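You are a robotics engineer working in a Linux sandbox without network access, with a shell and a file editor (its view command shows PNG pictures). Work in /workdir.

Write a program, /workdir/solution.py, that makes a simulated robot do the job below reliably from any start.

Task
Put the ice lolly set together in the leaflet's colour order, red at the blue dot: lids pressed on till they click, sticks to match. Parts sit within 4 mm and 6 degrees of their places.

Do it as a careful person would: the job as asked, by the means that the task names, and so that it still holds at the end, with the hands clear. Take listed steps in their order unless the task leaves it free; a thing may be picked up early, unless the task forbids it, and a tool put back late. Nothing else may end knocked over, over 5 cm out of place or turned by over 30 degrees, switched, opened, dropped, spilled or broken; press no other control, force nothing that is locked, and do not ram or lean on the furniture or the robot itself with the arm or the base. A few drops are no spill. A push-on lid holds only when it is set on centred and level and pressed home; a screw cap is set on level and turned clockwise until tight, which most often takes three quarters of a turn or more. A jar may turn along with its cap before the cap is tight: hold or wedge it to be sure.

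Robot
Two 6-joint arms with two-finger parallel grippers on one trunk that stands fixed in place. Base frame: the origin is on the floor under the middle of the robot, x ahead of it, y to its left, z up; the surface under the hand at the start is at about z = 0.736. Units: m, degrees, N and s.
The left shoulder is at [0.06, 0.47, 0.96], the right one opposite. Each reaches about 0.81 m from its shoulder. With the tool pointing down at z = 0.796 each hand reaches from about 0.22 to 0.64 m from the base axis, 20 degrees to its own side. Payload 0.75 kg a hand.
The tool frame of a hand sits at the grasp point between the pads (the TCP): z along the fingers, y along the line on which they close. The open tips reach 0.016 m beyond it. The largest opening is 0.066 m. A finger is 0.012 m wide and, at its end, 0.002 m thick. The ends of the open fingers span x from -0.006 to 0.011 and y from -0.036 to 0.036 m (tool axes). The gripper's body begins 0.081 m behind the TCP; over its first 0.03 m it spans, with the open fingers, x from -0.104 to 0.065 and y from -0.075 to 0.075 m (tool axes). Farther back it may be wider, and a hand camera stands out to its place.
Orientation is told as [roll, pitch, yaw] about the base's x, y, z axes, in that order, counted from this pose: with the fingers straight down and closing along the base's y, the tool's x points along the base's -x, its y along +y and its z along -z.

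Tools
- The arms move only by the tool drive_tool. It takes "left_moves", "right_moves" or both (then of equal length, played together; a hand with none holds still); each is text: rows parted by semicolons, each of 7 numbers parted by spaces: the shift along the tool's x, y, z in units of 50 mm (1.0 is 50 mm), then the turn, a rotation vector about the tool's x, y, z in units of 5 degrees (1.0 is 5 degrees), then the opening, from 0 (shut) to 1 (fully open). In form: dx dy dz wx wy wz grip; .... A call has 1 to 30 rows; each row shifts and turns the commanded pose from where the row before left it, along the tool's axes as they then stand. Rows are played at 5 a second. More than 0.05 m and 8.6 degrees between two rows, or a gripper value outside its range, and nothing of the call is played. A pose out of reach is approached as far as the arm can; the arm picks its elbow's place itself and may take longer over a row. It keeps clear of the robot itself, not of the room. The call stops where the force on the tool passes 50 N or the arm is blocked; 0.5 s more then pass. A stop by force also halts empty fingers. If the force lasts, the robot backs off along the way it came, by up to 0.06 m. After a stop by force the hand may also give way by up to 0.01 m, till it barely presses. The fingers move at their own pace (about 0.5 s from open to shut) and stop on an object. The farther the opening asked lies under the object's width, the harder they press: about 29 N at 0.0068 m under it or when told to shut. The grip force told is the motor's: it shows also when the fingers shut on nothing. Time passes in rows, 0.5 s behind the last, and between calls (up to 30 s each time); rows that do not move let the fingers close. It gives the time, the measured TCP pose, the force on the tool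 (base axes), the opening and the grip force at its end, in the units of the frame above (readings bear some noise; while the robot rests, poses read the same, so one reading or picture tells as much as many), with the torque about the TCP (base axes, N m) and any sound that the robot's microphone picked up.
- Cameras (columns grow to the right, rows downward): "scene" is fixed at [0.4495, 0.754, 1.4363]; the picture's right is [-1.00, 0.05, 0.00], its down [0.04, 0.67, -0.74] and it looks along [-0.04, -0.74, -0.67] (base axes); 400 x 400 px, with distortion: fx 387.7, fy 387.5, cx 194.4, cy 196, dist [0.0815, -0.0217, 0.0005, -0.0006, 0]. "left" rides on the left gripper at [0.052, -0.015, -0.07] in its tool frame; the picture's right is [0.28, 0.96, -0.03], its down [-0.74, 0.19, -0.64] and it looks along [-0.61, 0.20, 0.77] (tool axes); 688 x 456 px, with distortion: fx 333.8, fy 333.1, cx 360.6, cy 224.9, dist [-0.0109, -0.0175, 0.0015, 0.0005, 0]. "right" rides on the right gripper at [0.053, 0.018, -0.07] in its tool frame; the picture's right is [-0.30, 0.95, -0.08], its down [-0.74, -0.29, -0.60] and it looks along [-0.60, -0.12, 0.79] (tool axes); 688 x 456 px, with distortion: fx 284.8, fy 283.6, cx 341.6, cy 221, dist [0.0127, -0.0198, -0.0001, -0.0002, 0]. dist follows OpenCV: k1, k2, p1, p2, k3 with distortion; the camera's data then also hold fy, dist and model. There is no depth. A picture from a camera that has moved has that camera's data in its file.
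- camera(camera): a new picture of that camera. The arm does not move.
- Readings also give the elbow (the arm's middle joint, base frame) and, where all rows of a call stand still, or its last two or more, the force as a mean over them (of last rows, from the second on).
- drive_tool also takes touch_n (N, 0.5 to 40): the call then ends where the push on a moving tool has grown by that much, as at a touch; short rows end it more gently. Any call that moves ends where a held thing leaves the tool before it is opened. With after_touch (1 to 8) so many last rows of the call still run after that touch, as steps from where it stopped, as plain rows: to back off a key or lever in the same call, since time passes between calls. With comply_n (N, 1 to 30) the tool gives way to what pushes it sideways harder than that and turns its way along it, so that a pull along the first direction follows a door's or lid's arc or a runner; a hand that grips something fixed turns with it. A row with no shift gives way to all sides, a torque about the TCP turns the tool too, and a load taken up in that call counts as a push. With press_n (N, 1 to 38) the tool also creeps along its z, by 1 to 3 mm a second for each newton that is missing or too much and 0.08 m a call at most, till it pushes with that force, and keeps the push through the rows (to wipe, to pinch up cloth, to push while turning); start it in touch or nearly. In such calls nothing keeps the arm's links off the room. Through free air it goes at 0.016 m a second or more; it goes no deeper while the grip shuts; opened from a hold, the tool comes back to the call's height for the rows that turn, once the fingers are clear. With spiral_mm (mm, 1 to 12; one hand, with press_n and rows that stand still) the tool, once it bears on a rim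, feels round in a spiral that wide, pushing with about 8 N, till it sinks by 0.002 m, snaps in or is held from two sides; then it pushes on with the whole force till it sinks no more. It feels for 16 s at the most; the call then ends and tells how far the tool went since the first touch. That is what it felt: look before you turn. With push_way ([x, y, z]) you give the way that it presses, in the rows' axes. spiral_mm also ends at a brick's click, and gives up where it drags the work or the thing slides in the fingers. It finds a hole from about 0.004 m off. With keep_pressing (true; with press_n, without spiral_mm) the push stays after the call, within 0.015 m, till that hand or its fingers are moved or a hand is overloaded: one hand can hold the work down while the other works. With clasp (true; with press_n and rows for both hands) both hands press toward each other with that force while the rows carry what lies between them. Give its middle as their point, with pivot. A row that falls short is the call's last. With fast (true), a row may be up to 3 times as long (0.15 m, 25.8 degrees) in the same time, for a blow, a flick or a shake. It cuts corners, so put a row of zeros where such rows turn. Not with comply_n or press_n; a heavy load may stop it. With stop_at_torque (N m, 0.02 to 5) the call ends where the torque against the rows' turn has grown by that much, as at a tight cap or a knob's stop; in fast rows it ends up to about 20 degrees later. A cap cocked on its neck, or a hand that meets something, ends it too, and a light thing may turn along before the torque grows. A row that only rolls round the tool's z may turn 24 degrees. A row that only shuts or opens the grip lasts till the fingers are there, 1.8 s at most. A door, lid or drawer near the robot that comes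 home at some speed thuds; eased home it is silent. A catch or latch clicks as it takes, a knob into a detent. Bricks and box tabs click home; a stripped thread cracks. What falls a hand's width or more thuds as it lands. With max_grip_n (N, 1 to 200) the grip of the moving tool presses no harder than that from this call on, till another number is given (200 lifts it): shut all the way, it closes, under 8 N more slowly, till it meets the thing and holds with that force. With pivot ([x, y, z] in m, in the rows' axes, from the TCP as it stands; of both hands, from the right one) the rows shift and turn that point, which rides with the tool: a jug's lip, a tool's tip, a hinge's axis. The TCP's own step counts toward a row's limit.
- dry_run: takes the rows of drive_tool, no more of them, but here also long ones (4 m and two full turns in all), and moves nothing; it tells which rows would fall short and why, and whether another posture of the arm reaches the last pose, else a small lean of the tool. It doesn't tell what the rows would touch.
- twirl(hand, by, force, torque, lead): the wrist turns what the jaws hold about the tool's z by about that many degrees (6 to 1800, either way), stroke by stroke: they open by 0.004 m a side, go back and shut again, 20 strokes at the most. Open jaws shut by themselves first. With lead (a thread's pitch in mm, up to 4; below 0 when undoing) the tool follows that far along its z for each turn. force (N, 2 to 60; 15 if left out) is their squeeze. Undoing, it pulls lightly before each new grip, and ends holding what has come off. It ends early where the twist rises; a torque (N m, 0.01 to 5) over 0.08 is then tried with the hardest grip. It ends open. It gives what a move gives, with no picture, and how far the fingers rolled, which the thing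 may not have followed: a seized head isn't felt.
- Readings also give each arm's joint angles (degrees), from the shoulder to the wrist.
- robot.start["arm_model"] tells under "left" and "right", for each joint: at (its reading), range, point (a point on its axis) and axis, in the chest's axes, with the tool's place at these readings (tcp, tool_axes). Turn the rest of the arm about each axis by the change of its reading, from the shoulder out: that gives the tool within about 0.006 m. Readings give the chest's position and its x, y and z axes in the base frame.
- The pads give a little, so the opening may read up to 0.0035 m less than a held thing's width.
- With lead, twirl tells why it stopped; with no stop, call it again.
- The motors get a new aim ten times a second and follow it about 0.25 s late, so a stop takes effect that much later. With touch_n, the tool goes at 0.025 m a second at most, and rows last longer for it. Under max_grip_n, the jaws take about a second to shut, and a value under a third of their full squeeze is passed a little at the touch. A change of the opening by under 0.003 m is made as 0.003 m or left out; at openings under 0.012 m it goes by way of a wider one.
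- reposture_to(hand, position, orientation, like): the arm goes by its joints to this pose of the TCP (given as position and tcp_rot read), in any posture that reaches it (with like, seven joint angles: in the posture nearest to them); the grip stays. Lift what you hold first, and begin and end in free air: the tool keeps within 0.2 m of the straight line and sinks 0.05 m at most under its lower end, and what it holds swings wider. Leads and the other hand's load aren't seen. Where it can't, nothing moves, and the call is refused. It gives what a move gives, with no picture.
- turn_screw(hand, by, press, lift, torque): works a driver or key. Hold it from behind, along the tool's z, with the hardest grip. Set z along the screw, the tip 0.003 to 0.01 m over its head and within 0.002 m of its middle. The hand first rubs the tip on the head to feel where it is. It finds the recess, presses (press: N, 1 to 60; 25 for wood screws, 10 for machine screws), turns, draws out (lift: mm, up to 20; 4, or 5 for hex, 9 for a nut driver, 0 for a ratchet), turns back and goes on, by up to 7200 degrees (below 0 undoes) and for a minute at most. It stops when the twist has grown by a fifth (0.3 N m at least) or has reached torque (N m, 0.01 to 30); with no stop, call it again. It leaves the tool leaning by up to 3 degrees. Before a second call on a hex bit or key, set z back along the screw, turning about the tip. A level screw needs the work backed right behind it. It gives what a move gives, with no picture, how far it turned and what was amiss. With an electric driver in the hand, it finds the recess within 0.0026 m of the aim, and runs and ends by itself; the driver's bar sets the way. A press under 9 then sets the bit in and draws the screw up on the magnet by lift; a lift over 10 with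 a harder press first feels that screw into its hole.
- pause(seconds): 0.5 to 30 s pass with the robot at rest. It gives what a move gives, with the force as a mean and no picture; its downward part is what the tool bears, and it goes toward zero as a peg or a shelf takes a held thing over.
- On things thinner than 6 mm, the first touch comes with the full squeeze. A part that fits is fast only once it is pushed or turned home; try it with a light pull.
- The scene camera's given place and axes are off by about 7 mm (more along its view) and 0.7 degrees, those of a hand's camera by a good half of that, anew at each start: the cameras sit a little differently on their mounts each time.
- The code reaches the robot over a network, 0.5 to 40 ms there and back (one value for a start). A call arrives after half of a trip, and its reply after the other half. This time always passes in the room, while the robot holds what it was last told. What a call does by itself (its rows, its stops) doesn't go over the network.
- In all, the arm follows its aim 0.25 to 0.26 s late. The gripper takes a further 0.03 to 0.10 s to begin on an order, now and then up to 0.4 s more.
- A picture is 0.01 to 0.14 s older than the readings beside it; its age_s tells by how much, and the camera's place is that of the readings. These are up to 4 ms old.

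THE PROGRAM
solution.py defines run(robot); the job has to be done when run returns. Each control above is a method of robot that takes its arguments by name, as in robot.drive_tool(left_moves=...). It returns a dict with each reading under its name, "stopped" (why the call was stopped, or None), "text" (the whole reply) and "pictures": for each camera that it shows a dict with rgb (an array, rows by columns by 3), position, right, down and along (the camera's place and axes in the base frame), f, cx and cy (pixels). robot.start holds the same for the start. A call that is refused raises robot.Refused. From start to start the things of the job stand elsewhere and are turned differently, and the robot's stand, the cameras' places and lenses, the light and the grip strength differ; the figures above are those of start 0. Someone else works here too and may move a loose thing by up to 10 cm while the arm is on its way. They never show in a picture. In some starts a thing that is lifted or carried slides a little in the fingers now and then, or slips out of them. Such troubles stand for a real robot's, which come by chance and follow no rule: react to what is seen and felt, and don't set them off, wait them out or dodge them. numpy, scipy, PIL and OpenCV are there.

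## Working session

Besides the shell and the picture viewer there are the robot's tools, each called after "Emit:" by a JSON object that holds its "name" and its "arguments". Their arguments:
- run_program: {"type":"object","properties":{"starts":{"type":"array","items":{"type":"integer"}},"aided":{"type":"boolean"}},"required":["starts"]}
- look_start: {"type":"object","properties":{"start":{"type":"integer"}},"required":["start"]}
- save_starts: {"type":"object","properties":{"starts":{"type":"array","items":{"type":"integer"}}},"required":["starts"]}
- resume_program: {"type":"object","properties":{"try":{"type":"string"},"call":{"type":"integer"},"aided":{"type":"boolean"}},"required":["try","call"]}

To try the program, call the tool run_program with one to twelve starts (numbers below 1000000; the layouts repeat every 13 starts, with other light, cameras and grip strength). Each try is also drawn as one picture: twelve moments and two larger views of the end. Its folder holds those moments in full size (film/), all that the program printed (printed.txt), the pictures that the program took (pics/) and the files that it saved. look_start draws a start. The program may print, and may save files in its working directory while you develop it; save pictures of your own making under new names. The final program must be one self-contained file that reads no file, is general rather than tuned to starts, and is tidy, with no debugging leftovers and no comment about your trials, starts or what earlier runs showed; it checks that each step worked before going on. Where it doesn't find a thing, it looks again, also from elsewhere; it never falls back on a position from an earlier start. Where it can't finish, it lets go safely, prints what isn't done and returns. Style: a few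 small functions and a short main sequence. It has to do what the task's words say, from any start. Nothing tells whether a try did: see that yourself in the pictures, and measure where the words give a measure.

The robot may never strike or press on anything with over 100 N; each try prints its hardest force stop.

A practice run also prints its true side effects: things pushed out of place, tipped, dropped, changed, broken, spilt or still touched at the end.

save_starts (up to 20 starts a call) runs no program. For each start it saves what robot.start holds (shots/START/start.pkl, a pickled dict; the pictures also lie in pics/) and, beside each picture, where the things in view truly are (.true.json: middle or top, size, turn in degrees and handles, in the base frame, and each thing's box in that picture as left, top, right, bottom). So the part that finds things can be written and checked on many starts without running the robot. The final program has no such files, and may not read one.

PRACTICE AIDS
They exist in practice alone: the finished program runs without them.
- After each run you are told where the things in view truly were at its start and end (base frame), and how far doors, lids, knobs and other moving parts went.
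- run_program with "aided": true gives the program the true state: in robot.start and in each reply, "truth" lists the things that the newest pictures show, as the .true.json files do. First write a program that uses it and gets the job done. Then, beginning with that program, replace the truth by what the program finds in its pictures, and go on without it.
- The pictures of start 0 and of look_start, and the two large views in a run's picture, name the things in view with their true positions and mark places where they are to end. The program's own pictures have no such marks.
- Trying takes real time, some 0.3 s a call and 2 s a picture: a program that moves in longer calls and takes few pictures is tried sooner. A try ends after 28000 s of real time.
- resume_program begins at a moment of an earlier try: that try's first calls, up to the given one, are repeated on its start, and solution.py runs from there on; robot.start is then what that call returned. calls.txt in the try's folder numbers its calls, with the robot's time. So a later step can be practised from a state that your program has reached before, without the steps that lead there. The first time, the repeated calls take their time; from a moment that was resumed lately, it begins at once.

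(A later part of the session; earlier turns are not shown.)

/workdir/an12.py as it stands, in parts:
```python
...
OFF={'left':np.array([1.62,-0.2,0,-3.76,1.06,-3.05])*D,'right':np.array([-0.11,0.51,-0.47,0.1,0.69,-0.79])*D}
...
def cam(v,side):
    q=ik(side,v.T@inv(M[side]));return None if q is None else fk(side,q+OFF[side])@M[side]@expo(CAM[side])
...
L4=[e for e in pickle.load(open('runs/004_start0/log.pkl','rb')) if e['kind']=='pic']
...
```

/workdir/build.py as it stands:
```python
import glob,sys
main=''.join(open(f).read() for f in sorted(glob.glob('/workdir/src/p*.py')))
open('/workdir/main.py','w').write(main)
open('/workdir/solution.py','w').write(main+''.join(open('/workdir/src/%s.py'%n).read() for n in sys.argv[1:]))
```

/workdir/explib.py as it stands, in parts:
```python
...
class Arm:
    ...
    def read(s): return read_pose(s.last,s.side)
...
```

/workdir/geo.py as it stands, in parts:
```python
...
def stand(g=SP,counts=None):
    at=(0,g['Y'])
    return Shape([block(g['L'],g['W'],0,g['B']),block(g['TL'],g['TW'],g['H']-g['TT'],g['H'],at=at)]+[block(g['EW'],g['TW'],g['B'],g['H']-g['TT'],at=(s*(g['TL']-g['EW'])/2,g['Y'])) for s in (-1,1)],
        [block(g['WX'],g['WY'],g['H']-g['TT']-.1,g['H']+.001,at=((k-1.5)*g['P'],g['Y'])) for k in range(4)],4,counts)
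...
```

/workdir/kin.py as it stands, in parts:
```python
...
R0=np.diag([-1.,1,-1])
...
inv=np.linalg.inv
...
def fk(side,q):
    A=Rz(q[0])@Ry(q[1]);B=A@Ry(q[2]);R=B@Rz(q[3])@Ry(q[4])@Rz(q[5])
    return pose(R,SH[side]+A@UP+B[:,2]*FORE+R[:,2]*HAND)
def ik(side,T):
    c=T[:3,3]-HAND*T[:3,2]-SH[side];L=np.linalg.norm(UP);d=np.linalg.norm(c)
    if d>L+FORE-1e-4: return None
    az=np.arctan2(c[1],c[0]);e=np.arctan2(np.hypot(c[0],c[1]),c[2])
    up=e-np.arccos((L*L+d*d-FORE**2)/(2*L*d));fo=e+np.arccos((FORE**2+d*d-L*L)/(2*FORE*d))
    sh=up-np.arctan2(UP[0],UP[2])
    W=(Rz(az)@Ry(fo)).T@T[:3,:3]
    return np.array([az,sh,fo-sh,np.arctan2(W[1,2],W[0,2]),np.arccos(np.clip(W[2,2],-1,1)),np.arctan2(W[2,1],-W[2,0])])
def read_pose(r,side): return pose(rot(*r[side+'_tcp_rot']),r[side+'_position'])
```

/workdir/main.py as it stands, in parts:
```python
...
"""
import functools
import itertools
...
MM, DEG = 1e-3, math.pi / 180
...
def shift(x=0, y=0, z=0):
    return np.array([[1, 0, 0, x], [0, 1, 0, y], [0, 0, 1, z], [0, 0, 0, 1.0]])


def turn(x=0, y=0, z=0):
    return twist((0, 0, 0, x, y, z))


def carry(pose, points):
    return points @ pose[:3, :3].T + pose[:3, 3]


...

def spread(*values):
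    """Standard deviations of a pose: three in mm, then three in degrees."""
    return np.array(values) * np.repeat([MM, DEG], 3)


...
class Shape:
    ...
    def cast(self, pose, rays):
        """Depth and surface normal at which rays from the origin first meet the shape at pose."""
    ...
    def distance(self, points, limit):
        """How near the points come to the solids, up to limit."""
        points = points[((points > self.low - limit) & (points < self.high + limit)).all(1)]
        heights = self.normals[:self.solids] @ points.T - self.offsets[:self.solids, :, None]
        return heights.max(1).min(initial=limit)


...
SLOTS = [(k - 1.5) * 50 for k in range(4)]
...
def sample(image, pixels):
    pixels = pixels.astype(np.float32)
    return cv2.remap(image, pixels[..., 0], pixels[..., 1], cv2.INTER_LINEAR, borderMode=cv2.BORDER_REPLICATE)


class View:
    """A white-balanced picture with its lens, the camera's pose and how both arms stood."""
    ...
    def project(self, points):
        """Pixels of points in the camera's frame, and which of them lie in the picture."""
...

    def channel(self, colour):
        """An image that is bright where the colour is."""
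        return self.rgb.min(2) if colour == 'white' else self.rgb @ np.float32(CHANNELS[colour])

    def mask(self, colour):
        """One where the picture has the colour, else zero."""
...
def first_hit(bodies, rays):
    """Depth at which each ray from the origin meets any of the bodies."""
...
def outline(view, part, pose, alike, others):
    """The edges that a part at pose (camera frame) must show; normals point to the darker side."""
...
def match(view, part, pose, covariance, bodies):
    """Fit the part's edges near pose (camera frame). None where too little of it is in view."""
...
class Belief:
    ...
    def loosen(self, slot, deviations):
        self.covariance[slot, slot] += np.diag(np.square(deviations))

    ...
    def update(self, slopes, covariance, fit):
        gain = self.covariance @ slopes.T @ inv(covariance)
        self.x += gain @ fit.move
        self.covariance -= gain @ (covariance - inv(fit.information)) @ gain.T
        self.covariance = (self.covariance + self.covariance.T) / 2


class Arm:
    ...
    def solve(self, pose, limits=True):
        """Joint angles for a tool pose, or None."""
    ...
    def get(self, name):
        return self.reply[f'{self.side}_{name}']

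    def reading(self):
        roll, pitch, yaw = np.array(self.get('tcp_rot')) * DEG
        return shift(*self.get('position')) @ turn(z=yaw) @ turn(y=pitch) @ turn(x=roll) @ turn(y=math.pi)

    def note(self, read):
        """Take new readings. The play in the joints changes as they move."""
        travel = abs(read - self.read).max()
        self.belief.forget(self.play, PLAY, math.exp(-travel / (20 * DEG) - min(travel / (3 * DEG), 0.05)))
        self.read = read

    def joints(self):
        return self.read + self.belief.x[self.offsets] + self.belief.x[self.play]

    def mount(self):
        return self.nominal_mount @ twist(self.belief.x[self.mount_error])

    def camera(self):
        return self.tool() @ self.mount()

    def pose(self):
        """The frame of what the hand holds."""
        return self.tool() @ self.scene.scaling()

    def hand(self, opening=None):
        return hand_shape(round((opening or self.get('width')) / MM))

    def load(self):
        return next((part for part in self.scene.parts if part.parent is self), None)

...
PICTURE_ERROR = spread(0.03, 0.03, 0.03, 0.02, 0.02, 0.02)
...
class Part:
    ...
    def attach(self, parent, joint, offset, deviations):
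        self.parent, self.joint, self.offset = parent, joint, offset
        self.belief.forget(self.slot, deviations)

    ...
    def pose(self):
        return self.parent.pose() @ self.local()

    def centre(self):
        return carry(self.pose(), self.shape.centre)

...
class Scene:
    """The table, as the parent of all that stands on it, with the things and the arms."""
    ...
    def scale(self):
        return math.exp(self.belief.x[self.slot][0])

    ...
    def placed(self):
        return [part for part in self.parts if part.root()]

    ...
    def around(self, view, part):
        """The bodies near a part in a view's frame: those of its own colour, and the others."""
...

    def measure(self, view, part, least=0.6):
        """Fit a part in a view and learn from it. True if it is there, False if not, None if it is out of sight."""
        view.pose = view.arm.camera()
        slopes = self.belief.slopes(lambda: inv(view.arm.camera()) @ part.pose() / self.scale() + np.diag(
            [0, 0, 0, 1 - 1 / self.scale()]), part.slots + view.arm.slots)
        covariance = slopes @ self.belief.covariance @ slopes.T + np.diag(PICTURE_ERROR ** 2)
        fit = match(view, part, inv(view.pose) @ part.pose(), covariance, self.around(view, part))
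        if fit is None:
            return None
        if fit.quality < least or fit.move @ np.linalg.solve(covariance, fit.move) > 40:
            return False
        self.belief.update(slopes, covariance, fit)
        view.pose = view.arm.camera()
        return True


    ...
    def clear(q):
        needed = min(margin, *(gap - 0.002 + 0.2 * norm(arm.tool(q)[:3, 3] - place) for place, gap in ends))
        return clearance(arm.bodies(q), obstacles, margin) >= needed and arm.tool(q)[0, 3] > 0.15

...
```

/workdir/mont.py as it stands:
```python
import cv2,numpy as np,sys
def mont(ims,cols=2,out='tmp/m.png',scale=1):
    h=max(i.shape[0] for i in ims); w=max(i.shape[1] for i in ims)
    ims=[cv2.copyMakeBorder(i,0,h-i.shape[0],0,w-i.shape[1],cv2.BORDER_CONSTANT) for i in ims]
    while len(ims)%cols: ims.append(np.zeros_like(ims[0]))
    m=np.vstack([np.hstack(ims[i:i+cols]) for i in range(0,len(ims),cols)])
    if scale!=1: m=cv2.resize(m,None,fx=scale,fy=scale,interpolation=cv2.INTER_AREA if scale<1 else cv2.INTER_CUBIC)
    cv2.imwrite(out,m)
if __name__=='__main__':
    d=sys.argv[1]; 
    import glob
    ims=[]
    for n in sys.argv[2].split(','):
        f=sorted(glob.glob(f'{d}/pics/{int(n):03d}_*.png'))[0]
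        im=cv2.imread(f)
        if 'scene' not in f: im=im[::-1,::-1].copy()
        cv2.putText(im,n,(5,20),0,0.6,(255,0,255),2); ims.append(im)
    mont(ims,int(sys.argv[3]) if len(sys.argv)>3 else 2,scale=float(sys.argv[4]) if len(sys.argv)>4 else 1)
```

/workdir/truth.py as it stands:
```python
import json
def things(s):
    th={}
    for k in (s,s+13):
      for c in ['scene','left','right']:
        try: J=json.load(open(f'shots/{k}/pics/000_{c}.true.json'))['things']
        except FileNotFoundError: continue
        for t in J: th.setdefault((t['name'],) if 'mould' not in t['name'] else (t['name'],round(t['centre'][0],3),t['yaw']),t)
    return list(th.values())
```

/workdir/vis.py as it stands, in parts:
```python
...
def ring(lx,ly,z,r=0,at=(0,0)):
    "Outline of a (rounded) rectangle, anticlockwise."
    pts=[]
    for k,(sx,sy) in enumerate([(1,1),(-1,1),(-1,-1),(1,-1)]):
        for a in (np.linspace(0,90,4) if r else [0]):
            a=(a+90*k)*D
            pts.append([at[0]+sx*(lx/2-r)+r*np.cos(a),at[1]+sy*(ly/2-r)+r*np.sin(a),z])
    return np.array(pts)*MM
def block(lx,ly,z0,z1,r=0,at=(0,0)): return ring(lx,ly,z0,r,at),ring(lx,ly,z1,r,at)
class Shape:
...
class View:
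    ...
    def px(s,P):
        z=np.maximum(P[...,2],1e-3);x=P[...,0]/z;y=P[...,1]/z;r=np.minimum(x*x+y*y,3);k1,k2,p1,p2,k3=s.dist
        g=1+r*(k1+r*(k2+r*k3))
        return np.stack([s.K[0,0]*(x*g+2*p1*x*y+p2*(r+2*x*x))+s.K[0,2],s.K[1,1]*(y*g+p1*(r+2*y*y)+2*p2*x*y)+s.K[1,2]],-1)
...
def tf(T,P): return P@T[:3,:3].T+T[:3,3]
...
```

Emit:
{"name": "run_program", "arguments": {"starts": [0,2,4], "aided": true}}

```text
start 0: the program ran to its end; ended at 156 s after 48 calls; force stops 0; side effects: none; picture: runs/005_start0/film.png
truly, at the start (base frame, m): lolly stand middle [0.361, 0.069, 0.763], turned -76.0 degrees; lolly mould middle [0.496, 0.402, 0.782], turned -5.0 degrees; red lolly stick middle [0.548, 0.163, 0.802], turned -91.0 degrees; lolly mould middle [0.576, 0.262, 0.782], turned 148.0 degrees; yellow lolly stick middle [0.546, 0.057, 0.802], turned -91.0 degrees; lolly mould middle [0.395, 0.359, 0.782], turned -9.0 degrees; green lolly stick middle [0.545, 0.004, 0.802], turned -91.0 degrees; lolly mould middle [0.481, 0.313, 0.782], turned 172.0 degrees; blue lolly stick middle [0.547, 0.11, 0.802], turned -91.0 degrees; red drip lid middle [0.505, -0.21, 0.745], turned 46.0 degrees; yellow drip lid middle [0.301, -0.084, 0.745], turned -168.0 degrees; green drip lid middle [0.376, -0.219, 0.745], turned -9.0 degrees; blue drip lid middle [0.556, -0.083, 0.745], turned 3.0 degrees; stick holder middle [0.545, 0.083, 0.757], turned -91.0 degrees
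truly, at the end (base frame, m): lolly stand middle [0.361, 0.069, 0.763], turned -76.0 degrees; lolly mould middle [0.496, 0.402, 0.782], turned -5.0 degrees; red lolly stick middle [0.548, 0.163, 0.802], turned -91.0 degrees; lolly mould middle [0.576, 0.262, 0.782], turned 148.0 degrees; yellow lolly stick middle [0.546, 0.057, 0.802], turned -91.0 degrees; lolly mould middle [0.395, 0.359, 0.782], turned -9.0 degrees; green lolly stick middle [0.545, 0.004, 0.802], turned -91.0 degrees; lolly mould middle [0.481, 0.313, 0.782], turned 172.0 degrees; blue lolly stick middle [0.547, 0.11, 0.802], turned -91.0 degrees; red drip lid middle [0.505, -0.21, 0.745], turned 46.0 degrees; green drip lid middle [0.376, -0.219, 0.745], turned -9.0 degrees; blue drip lid middle [0.556, -0.083, 0.745], turned 3.0 degrees; stick holder middle [0.545, 0.083, 0.757], turned -91.0 degrees; leaflet middle [0.774, 0.005, 0.872], turned -105.0 degrees
cpu 2.340444254 18

start 2: the program ran to its end; ended at 159 s after 52 calls; force stops 0; side effects: none; picture: runs/005_start2/film.png
truly, at the start (base frame, m): lolly stand middle [0.398, 0.048, 0.766], turned -154.0 degrees; lolly mould middle [0.489, 0.434, 0.785], turned -65.0 degrees; red lolly stick middle [0.627, 0.098, 0.805], turned -97.0 degrees; lolly mould middle [0.341, 0.274, 0.785], turned 66.0 degrees; yellow lolly stick middle [0.624, 0.045, 0.805], turned 83.0 degrees; lolly mould middle [0.411, 0.382, 0.785], turned 94.0 degrees; green lolly stick middle [0.637, 0.151, 0.805], turned -97.0 degrees; lolly mould middle [0.477, 0.335, 0.785], turned 93.0 degrees; blue lolly stick middle [0.615, -0.008, 0.805], turned 83.0 degrees; red drip lid middle [0.667, -0.314, 0.748], turned -26.0 degrees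; yellow drip lid middle [0.584, -0.173, 0.748], turned 113.0 degrees; green drip lid middle [0.374, -0.233, 0.748], turned -152.0 degrees; blue drip lid middle [0.476, -0.276, 0.748], turned -100.0 degrees
truly, at the end (base frame, m): lolly stand middle [0.398, 0.048, 0.766], turned -154.0 degrees; lolly mould middle [0.489, 0.434, 0.785], turned -65.0 degrees; red lolly stick middle [0.627, 0.098, 0.805], turned -97.0 degrees; lolly mould middle [0.341, 0.274, 0.785], turned 66.0 degrees; yellow lolly stick middle [0.624, 0.045, 0.805], turned 83.0 degrees; lolly mould middle [0.411, 0.382, 0.785], turned 94.0 degrees; green lolly stick middle [0.637, 0.151, 0.805], turned -97.0 degrees; lolly mould middle [0.477, 0.335, 0.785], turned 93.0 degrees; blue lolly stick middle [0.615, -0.008, 0.805], turned 83.0 degrees; red drip lid middle [0.667, -0.314, 0.748], turned -26.0 degrees; yellow drip lid middle [0.584, -0.173, 0.748], turned 113.0 degrees; green drip lid middle [0.374, -0.233, 0.748], turned -152.0 degrees; blue drip lid middle [0.476, -0.276, 0.748], turned -100.0 degrees; stick holder middle [0.626, 0.071, 0.759], turned -97.0 degrees
cpu 2.3787895 18

start 4: the program ran to its end; ended at 156 s after 51 calls; force stops 0; side effects: none; picture: runs/005_start4/film.png
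truly, at the start (base frame, m): lolly stand middle [0.377, 0.064, 0.756], turned -89.0 degrees; lolly mould middle [0.662, 0.074, 0.773], turned -87.0 degrees; red lolly stick middle [0.542, 0.073, 0.793], turned 77.0 degrees; lolly mould middle [0.492, 0.346, 0.773], turned 164.0 degrees; yellow lolly stick middle [0.55, 0.019, 0.793], turned -99.0 degrees; lolly mould middle [0.628, 0.296, 0.773], turned -168.0 degrees; green lolly stick middle [0.575, 0.166, 0.793], turned -99.0 degrees; lolly mould middle [0.538, 0.26, 0.773], turned -157.0 degrees; blue lolly stick middle [0.564, 0.117, 0.793], turned 81.0 degrees; red drip lid middle [0.451, -0.197, 0.739], turned -111.0 degrees; yellow drip lid middle [0.568, -0.176, 0.739], turned 98.0 degrees; green drip lid middle [0.581, -0.296, 0.739], turned 41.0 degrees; blue drip lid middle [0.51, -0.092, 0.739], turned 111.0 degrees; stick holder middle [0.561, 0.093, 0.75], turned -99.0 degrees
truly, at the end (base frame, m): lolly stand middle [0.377, 0.064, 0.756], turned -89.0 degrees; lolly mould middle [0.662, 0.074, 0.773], turned -87.0 degrees; red lolly stick middle [0.542, 0.073, 0.793], turned 77.0 degrees; lolly mould middle [0.492, 0.346, 0.773], turned 164.0 degrees; yellow lolly stick middle [0.55, 0.019, 0.793], turned -99.0 degrees; lolly mould middle [0.628, 0.296, 0.773], turned -168.0 degrees; green lolly stick middle [0.575, 0.166, 0.793], turned -99.0 degrees; lolly mould middle [0.538, 0.26, 0.773], turned -157.0 degrees; blue lolly stick middle [0.564, 0.117, 0.793], turned 81.0 degrees; red drip lid middle [0.451, -0.197, 0.739], turned -111.0 degrees; yellow drip lid middle [0.568, -0.176, 0.739], turned 98.0 degrees; green drip lid middle [0.581, -0.296, 0.739], turned 41.0 degrees; blue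 drip lid middle [0.51, -0.092, 0.739], turned 111.0 degrees; stick holder middle [0.561, 0.093, 0.75], turned -99.0 degrees; leaflet middle [0.784, 0.114, 0.854], turned -89.0 degrees
cpu 2.30052781 18
```

```bash
cd /workdir && python3 - <<'E'
from mont import mont
import pickle,cv2,numpy as np
L=pickle.load(open('runs/005_start4/log.pkl','rb'))
ims=[list(r['pictures'].values())[0]['rgb'][::-1,::-1,::-1].copy() for n,k,r in L['log'] if n=='camera']
mont(ims[:16],4,scale=0.6)
E
```

```text
(no output)
```

View /workdir/tmp/m.png

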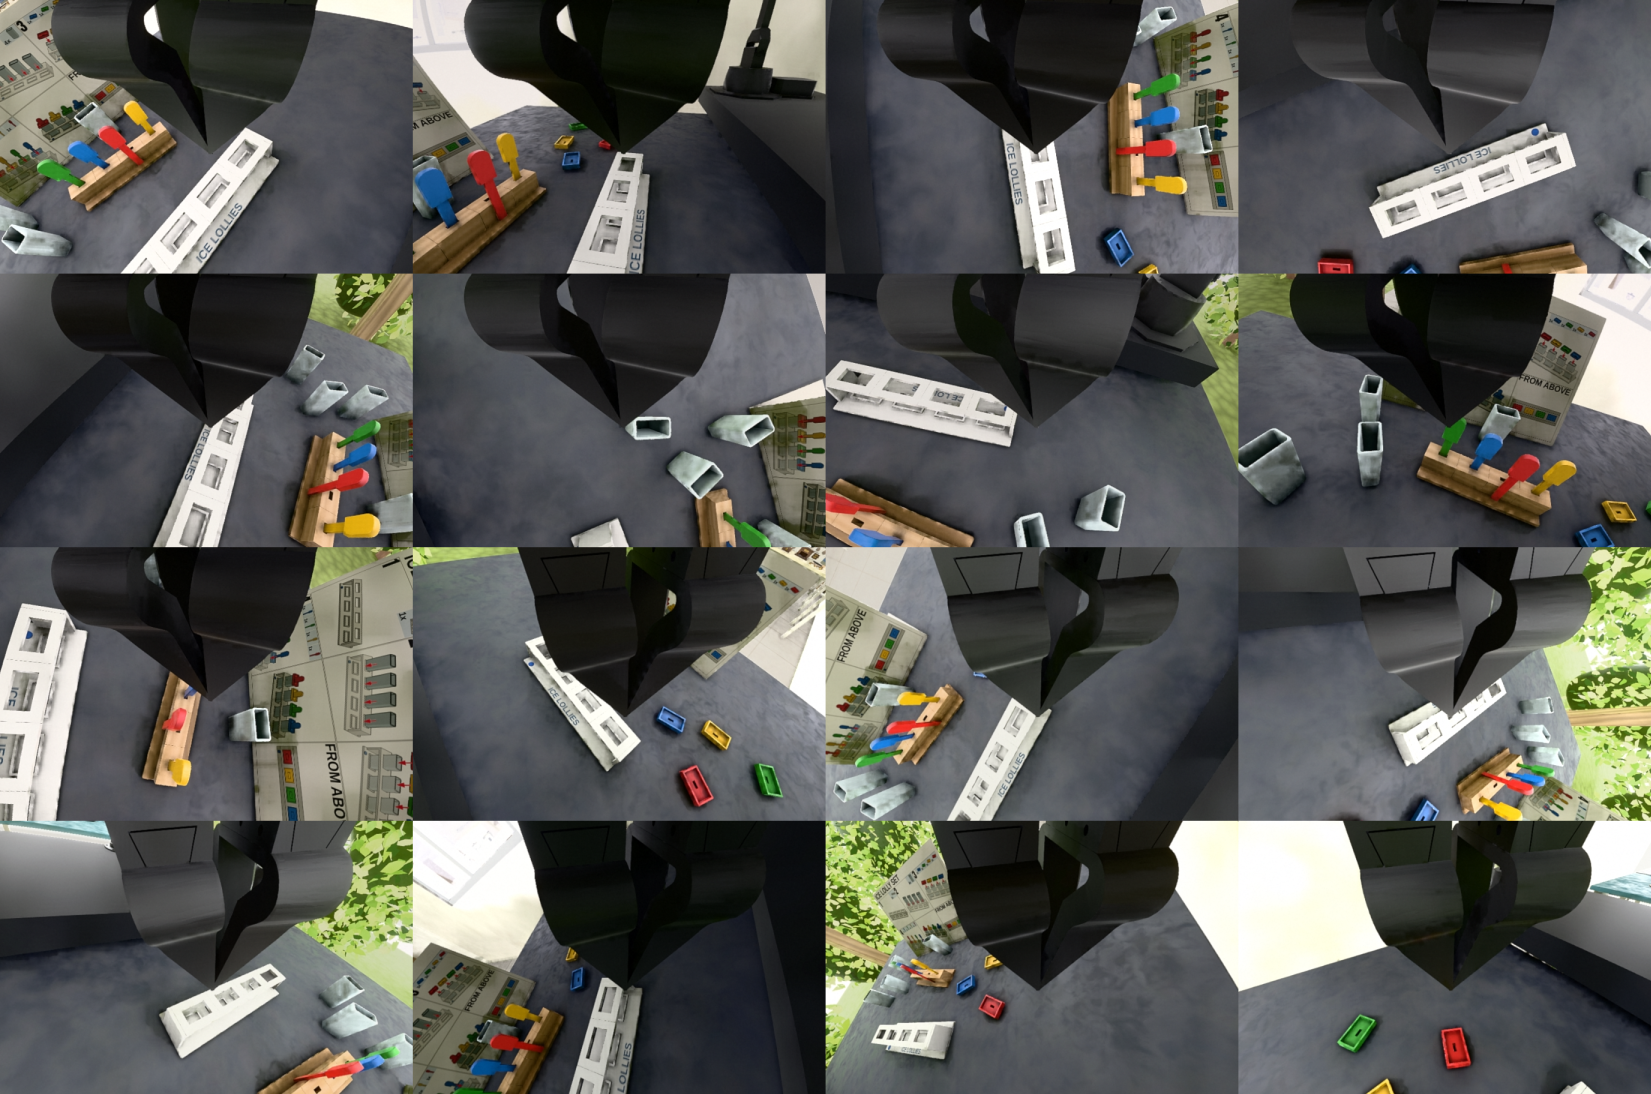

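```bash
cd /workdir && python3 - <<'E'
s=open('src/p4_scene.py').read()
a=s.index('    def measure(')
s=s[:a]+'''    def measure(self, view, part, least=0.6):
        """Fit a part in a view and learn from it. True if it is there, False if not, None if it is out of sight."""
        with view.arm.as_at(view.read):
            view.pose = view.arm.camera()
            slopes = self.belief.slopes(lambda: unscaled(inv(view.arm.camera()) @ part.pose()), part.slots + view.arm.slots)
            covariance = slopes @ self.belief.covariance @ slopes.T + np.diag(PICTURE_ERROR ** 2)
            fit = match(view, part, inv(view.pose) @ part.pose(), covariance, self.around(view, part))
            if fit is None:
                return None
            if fit.quality < least or fit.move @ np.linalg.solve(covariance, fit.move) > 40:
                return False
            self.belief.update(slopes, covariance, fit)
            view.pose = view.arm.camera()
            return True
'''
open('src/p4_scene.py','w').write(s)
s=open('src/p3_arm.py').read()
s=s.replace('''    def joints(self):''','''    @contextlib.contextmanager
    def as_at(self, read):
        """Think of the arm as it stood when an earlier picture was taken."""
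        now = self.read
        self.note(read)
        yield
        self.note(now)

    def joints(self):''')
open('src/p3_arm.py','w').write(s)
s=open('src/p1_geom.py').read()
s=s.replace('import functools','import contextlib\nimport functools')
s=s.replace('''def spread(''','''def unscaled(pose):
    """A scaled pose in a camera's frame as the rigid one that gives the same picture."""
    return np.vstack([pose[:3] / norm(pose[:3, 0]), pose[3]])


def spread(''')
open('src/p1_geom.py','w').write(s)
s=open('src/p2_vision.py').read()
s=s.replace('''    def channel(self''','''    @functools.cached_property
    def open_sky(self):
        """One where the camera's own hand is not in the way, else zero."""
        pixels = np.moveaxis(np.mgrid[4:self.size[1]:8, 4:self.size[0]:8][::-1], 0, -1)
        rays = np.c_[(pixels.reshape(-1, 2) - self.middle) / self.focal, np.ones(pixels[..., 0].size)]
        free = np.isinf(self.hand.cast(inv(self.arm.mount()), rays)[0]).reshape(pixels.shape[:2])
        return cv2.resize(free.astype(np.float32), tuple(self.size))

    def lookup(self, image, points):
        """An image's values at a grid of points of the room, and how far each point is in sight."""
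        pixels, inside = self.project(carry(inv(self.pose), points))
        return sample(image, pixels), inside * sample(self.open_sky, pixels)

    def channel(self''')
open('src/p2_vision.py','w').write(s)
E
cat > src/p6_find.py <<'E'


# ---------------------------------------------------------------- finding things

CELL = 0.004
GRID = np.moveaxis(np.mgrid[0.18:0.86:CELL, -0.6:0.62:CELL], 0, -1)
ON_SIDE, ON_END, UPSIDE_DOWN = turn(x=90 * DEG), turn(y=90 * DEG), turn(x=math.pi)
RESTS = {'stand': [np.eye(4)], 'holder': [np.eye(4)], 'stick': [ON_SIDE, ON_END],
         'mould': [np.eye(4), ON_SIDE, ON_END, UPSIDE_DOWN], 'lid': [np.eye(4), UPSIDE_DOWN, ON_SIDE, ON_END]}
SEAT_PLAY = {'mould': spread(0.7, 0.7, 1.5, 1.2, 1.2, 1.5), 'lid': spread(0.5, 0.5, 2, 2, 2, 1.5),
             'stick': spread(1, 1, 1.5, 2, 2, 4)}


def resting(shape, rotation):
    """The shape so turned, with its middle over the origin and its lowest point on the ground."""
    corners = carry(rotation, shape.corners)
    return shift(*-carry(rotation, shape.centre)[:2], -corners[:, 2].min()) @ rotation


def colour_map(views, colour, height):
    """For each cell of the table: the share of views that show the colour at that height over it."""
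    points = np.dstack([GRID, np.full(GRID.shape[:2], height)])
    values, sights = np.swapaxes([view.lookup(view.mask(colour), points) for view in views], 0, 1)
    return (values * sights).sum(0) / (sights.sum(0) + 0.5)


def spots(scene, part, rest, views):
    """Free places on the table that show the part's colour, the likeliest first."""
    height = carry(scene.pose() @ rest, part.shape.centre)[2]
    share = cv2.GaussianBlur(colour_map(views, part.colour, height), (0, 0), 0.15 * part.shape.radius / CELL)
    peaks = (share > 0.25) & (share >= cv2.dilate(share, np.ones((9, 9))))
    taken = [scene.leaflet] + [(other.shape, other.pose()) for other in scene.placed() if other.colour == part.colour]
    for x, y in GRID[peaks][np.argsort(-share[peaks])]:
        if all(shape.distance(carry(inv(pose), np.array([[x, y, height]])), 1) > 0.012 for shape, pose in taken):
            yield np.array([x, y]) / scene.scale()


def guesses(scene, part, views):
    """Ways to attach a part that are worth a trial."""
    if part.kind == 'stick' and scene.holder.parent:
        for x in SLOTS:
            yield scene.holder, shift(x * MM, 0, 8 * MM), np.eye(4), SEAT_PLAY['stick']
    doubt = max(5, 0.2 * part.shape.radius / MM)
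    for rotation in RESTS[part.kind]:
        rest, part.parent = resting(part.shape, rotation), None
        tilt = 0.1 if rotation[2, 2] > 0.9 else 2
        for spot in list(spots(scene, part, rest, views))[:6]:
            for yaw in range(0, 180 if abs(rotation[2, 2]) > 0.9 else 360, 15):
                yield scene, shift(*spot), turn(z=yaw * DEG) @ rest, spread(doubt, doubt, 0.2 + tilt / 2, tilt, tilt, 6)


def clearest(scene, part, views):
    """The views that show most of the part, the best first."""
    points, scores = carry(part.pose(), part.shape.points[::len(part.shape.points) // 40]), []
    for view in views:
        rays = carry(inv(view.pose), points)
        sight = view.lookup(view.open_sky, points[None])[1][0] * (first_hit(sum(scene.around(view, part), []), rays) > 0.97)
        scores.append((sight.mean() > 0.35) * sight.mean() ** 3 * view.focal[0] / norm(rays.mean(0)))
    return [views[k] for k in np.argsort(scores)[::-1] if scores[k]]


def confirmed(scene, part, views):
    """Whether the clearest views agree that the part is where it is attached. If not, they leave no trace."""
    before, votes = (scene.belief.x.copy(), scene.belief.covariance.copy()), []
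    for view in clearest(scene, part, views)[:5]:
        votes.append(bool(scene.measure(view, part, 0.6 if votes else 0.7)))
        if not votes[0]:
            break
    if sum(votes) >= max(2, len(votes) - 1):
        return True
    scene.belief.x, scene.belief.covariance = before
    return False


def find(scene, part, views):
    """Search the views for a part."""
    for guess in guesses(scene, part, views):
        part.attach(*guess)
        if confirmed(scene, part, views):
            return True
    part.parent = None
    return False


def calibrate(scene, views):
    """Find the stand and, from all views of it, the errors of the arms. Tells whether most views agree."""
    doubts = scene.belief.covariance.copy()
    if not find(scene, scene.stand, views):
        return False
    for again in (False, True):
        if again:
            scene.belief.covariance = doubts
            scene.belief.loosen(scene.stand.slot, spread(20, 20, 0.1, 0.1, 0.1, 5))
        votes = [(view.arm, bool(scene.measure(view, scene.stand, 0.7))) for view in clearest(scene, scene.stand, views)]
    for view in views:
        with view.arm.as_at(view.read):
            view.pose = view.arm.camera()
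    return all(votes.count((arm, True)) >= max(3, 2 * votes.count((arm, False))) for arm in scene.arms)
E
cat > off.py <<'E'
import sys,pickle,time,importlib,os
os.system('python3 /workdir/build.py '+' '.join(os.environ.get('B','dev exp_survey').split()))
import main as S
from main import *
from mont import mont
from truth import things
np.set_printoptions(suppress=True,precision=2,linewidth=200)
class Stub:
    def __init__(s,start): s.start=start
def load(path,upto=None):
    L=pickle.load(open(path+'/log.pkl','rb'));scene=Scene(Stub(L['start']));views=[]
    for n,k,r in L['log'][:upto]:
        if n=='drive_tool':
            for a in scene.arms: a.reply=r;a.note(a.solve(a.reading(),limits=False))
        if n=='camera':
            a=scene.arms[k['camera']=='right'];views.append(View(r['pictures'][a.side],a));views[-1].truth=r.get('truth')
    return scene,views
def overlay(scene,view,parts=None,z=1):
    im=np.clip(view.rgb[:,:,::-1],0,255).astype(np.uint8).copy()
    if z!=1: im=cv2.resize(im,None,fx=z,fy=z,interpolation=cv2.INTER_CUBIC)
    for p in parts or scene.placed():
        e=outline(view,p,inv(view.pose)@p.pose(),*scene.around(view,p))
        for u in e.pixels: cv2.circle(im,tuple(np.round(((u+.5)*z-.5)*16).astype(int)),10,(255,0,255),-1,cv2.LINE_AA,4)
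    return im[::-1,::-1].copy()
FITS=[]
_m=S.match
def spy(view,part,pose,cov,bodies):
    f=_m(view,part,pose,cov,bodies);FITS.append((str(part),None if f is None else (round(float(f.quality),2),round(float(f.move@np.linalg.solve(cov,f.move))),f.count)));return f
S.match=spy
def yaw(p): T=p.pose();return math.degrees(math.atan2(T[1,0],T[0,0]))
E
cat > t1.py <<'E'
from off import *
for path in sys.argv[1:]:
    scene,views=load(path);t=time.time();FITS.clear()
    ok=calibrate(scene,views);print(path,ok,round(time.time()-t,1),len(FITS),[f[1] for f in FITS[-16:]])
    print(scene.scale(),scene.pose()[2,3],scene.stand.centre()*1000 if scene.stand.parent else None)
    for a in scene.arms: print(scene.belief.x[a.offsets]/DEG,np.sqrt(np.diag(scene.belief.covariance))[a.offsets]/DEG,scene.belief.x[a.mount_error]/spread(1,1,1,1,1,1),np.sqrt(np.diag(scene.belief.covariance))[a.mount_error]/spread(1,1,1,1,1,1))
E
python3 t1.py runs/005_start{0,2,4}
```

```text
runs/005_start0 False 3.5 43 [(0.05, 2, 578), (0.03, 3, 502), (0.05, 13, 303), (0.27, 4, 271), (0.32, 5, 763), (0.23, 5, 763), (0.19, 6, 776), (0.21, 4, 767), (0.05, 7, 628), (0.15, 8, 340), (0.17, 8, 448), (0.24, 4, 697), (0.17, 9, 750), (0.27, 1, 763), (0.17, 6, 772), (0.23, 4, 787)]
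1.0 0.738 None
[0. 0. 0. 0. 0. 0.] [1.2 0.7 0.7 2.5 1.2 3. ] [0. 0. 0. 0. 0. 0.] [2.5  2.5  2.5  0.45 0.45 0.45]
[0. 0. 0. 0. 0. 0.] [1.2 0.7 0.7 2.5 1.2 3. ] [0. 0. 0. 0. 0. 0.] [2.5  2.5  2.5  0.45 0.45 0.45]
runs/005_start2 False 2.9 36 [(0.05, 3, 580), (0.04, 2, 672), (0.02, 4, 537), (0.17, 7, 512), (0.02, 8, 295), (0.02, 3, 357), (0.01, 4, 548), (0.01, 4, 374), (0.01, 10, 560), (0.03, 22, 599), (0.02, 5, 594), (0.14, 2, 530), (0.05, 17, 616), (0.03, 5, 319), (0.02, 2, 415), (0.02, 10, 398)]
1.0 0.738 None
[0. 0. 0. 0. 0. 0.] [1.2 0.7 0.7 2.5 1.2 3. ] [0. 0. 0. 0. 0. 0.] [2.5  2.5  2.5  0.45 0.45 0.45]
[0. 0. 0. 0. 0. 0.] [1.2 0.7 0.7 2.5 1.2 3. ] [0. 0. 0. 0. 0. 0.] [2.5  2.5  2.5  0.45 0.45 0.45]
runs/005_start4 False 3.8 60 [(0.03, 5, 743), (0.06, 8, 770), (0.04, 4, 680), (0.06, 2, 595), (0.17, 1, 246), (0.14, 3, 239), (0.18, 9, 285), (0.08, 4, 296), (0.06, 11, 416), (0.02, 3, 147), (0.38, 3, 79), (0.32, 7, 106), (0.1, 12, 320), (0.08, 5, 337), (0.04, 4, 253), (0.16, 3, 255)]
1.0 0.738 None
[0. 0. 0. 0. 0. 0.] [1.2 0.7 0.7 2.5 1.2 3. ] [0. 0. 0. 0. 0. 0.] [2.5  2.5  2.5  0.45 0.45 0.45]
[0. 0. 0. 0. 0. 0.] [1.2 0.7 0.7 2.5 1.2 3. ] [0. 0. 0. 0. 0. 0.] [2.5  2.5  2.5  0.45 0.45 0.45]
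```

```bash
cd /workdir && cat > t2.py <<'E'
from off import *
scene,views=load('runs/005_start4')
st=scene.stand;rest=resting(st.shape,np.eye(4))
print(list(spots(scene,st,rest,views)))
st.attach(scene,shift(.377,.064),turn(z=-89*DEG)@rest,spread(30,30,.2,.1,.1,6))
ims=[]
x,P=scene.belief.x.copy(),scene.belief.covariance.copy()
for v in clearest(scene,st,views)[:4]:
    scene.belief.x,scene.belief.covariance=x.copy(),P.copy()
    scene.measure(v,st,0);print(FITS[-1]);ims.append(overlay(scene,v))
ims.append(cv2.cvtColor((v.mask('white')*180+v.open_sky*75).astype(np.uint8),cv2.COLOR_GRAY2BGR)[::-1,::-1])
ims.append(cv2.cvtColor(cv2.resize((colour_map(views,'white',.765)*255).astype(np.uint8),None,fx=2,fy=2),cv2.COLOR_GRAY2BGR)[::-1,::-1])
mont(ims,3,scale=.75)
E
python3 t2.py
```

```text
[array([0.64, 0.55]), array([0.38, 0.  ]), array([0.76, 0.54]), array([ 0.59, -0.58]), array([ 0.18, -0.56]), array([ 0.31, -0.56])]
('white stand', (0.88, 0, 609))
('white stand', (0.68, 1, 607))
('white stand', (0.64, 1, 650))
('white stand', (0.67, 1, 607))
```

View /workdir/tmp/m.png

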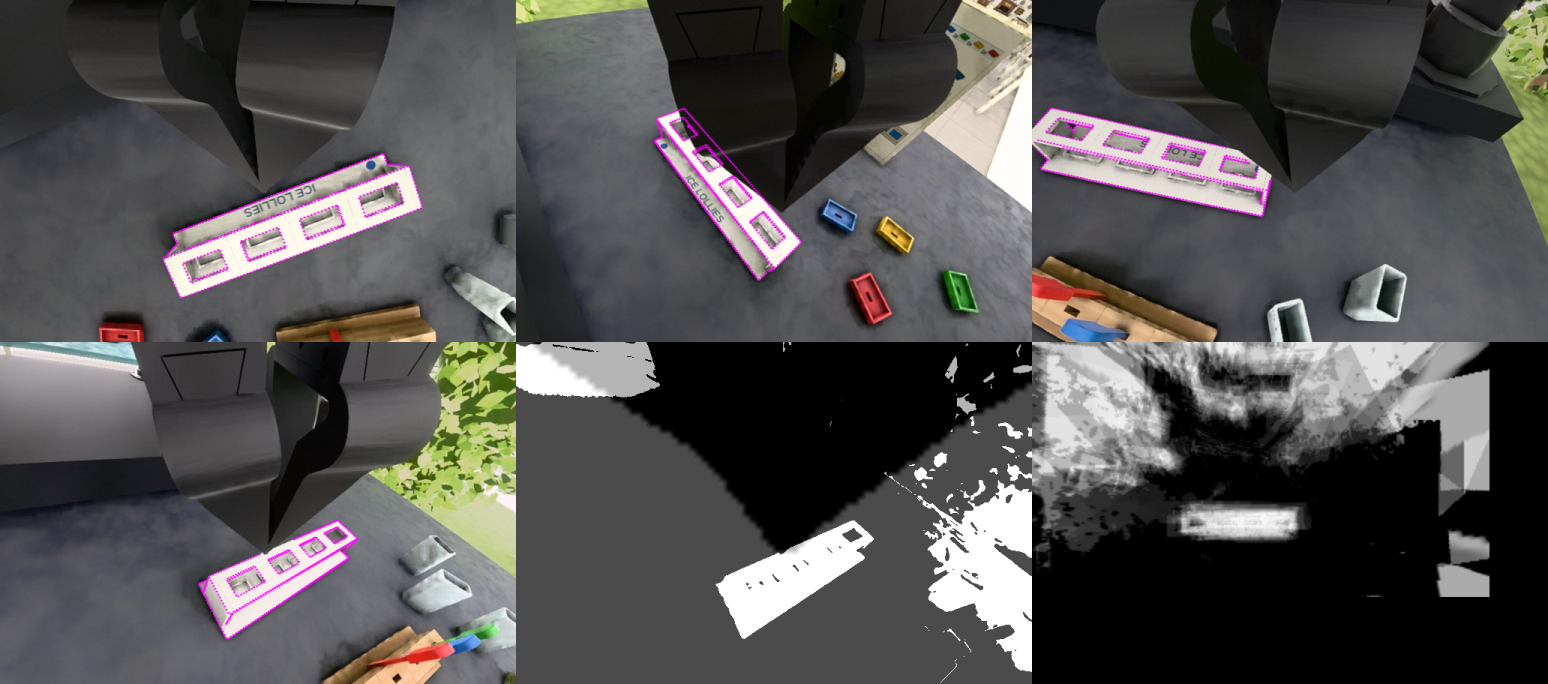

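```bash
cd /workdir && cat > t3.py <<'E'
import an12 as A,pickle,numpy as np,cv2
from kin import pose,Rz,Ry,R0,D,inv,expo,fk,ik,read_pose
import vis
from mont import mont
from off import load,ring,block
SEC=eval(open('tmp/sec.txt').read())
def hand(w):
    sol=[block(52, 132, -106, -81, at=(4, 0)), block(86, 48, -140, -85, at=(-63, 0)),block(46, 60, -104, -78, at=(43, 0)), block(60, 72, -230, -104)]
    for s in (1,-1):
        rings=[ring(a,b,z,at=(c,s*(w*500+b/2))) for a,b,z,c in SEC]
        sol+=list(zip(rings[1:],rings))
    return vis.Shape(sol,[],1.5)
def over(v,T,w,z=1):
    im=np.clip(255*(v.rgb[:,:,::-1]/255.)**0.55,0,255).astype(np.uint8).copy();S=hand(w)
    im=cv2.resize(im,None,fx=z,fy=z,interpolation=cv2.INTER_CUBIC)
    i,uv,n,sil=vis.outline(v,S,T)
    for p in uv: cv2.circle(im,tuple(np.round(p*z).astype(int)),1,(255,0,255),-1)
    return im[::-1,::-1]
ims=[]
LL=pickle.load(open('runs/004_start0/log.pkl','rb'))
for k in (1,9,11,20,22):
    e=A.L4[k];n=[i for i,x in enumerate(LL) if x.get('kind')=='pic'][k];r=[x for x in LL[:n] if x['kind']=='move'][-1]['r']
    o='left' if e['side']=='right' else 'right';v=vis.View(e['pic']);X=inv(A.cam(v,e['side']))@fk(o,ik(o,read_pose(r,o))+A.OFF[o])
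    im=over(v,X,r[o+'_width'],2);c=v.px(vis.tf(X,np.array([[0,0,-.05]])))[0]*2;c=np.array(im.shape[1::-1])-c
    ims.append(cv2.getRectSubPix(im.copy(),(456,456),tuple(map(float,c))))
for s,k in ((0,1),(4,10),(2,12)):
    L=pickle.load(open(f'runs/005_start{s}/log.pkl','rb'));r=[r for n,kw,r in L['log'] if n=='camera'][k];side=list(r['pictures'])[0]
    M=inv(read_pose(L['start'],side))@vis.View(L['start']['pictures'][side]).T
    ims.append(over(vis.View(r['pictures'][side]),inv(M),0)[:,116:572])
mont(ims,4,scale=.9)
E
echo "[(13,3,16,1.5),(25,12,-12,1.5),(50,23,-52,1.5),(60,34,-68,1.5),(56,38,-82,1.5)]" > tmp/sec.txt; python3 t3.py
```

```text
(no output)
```

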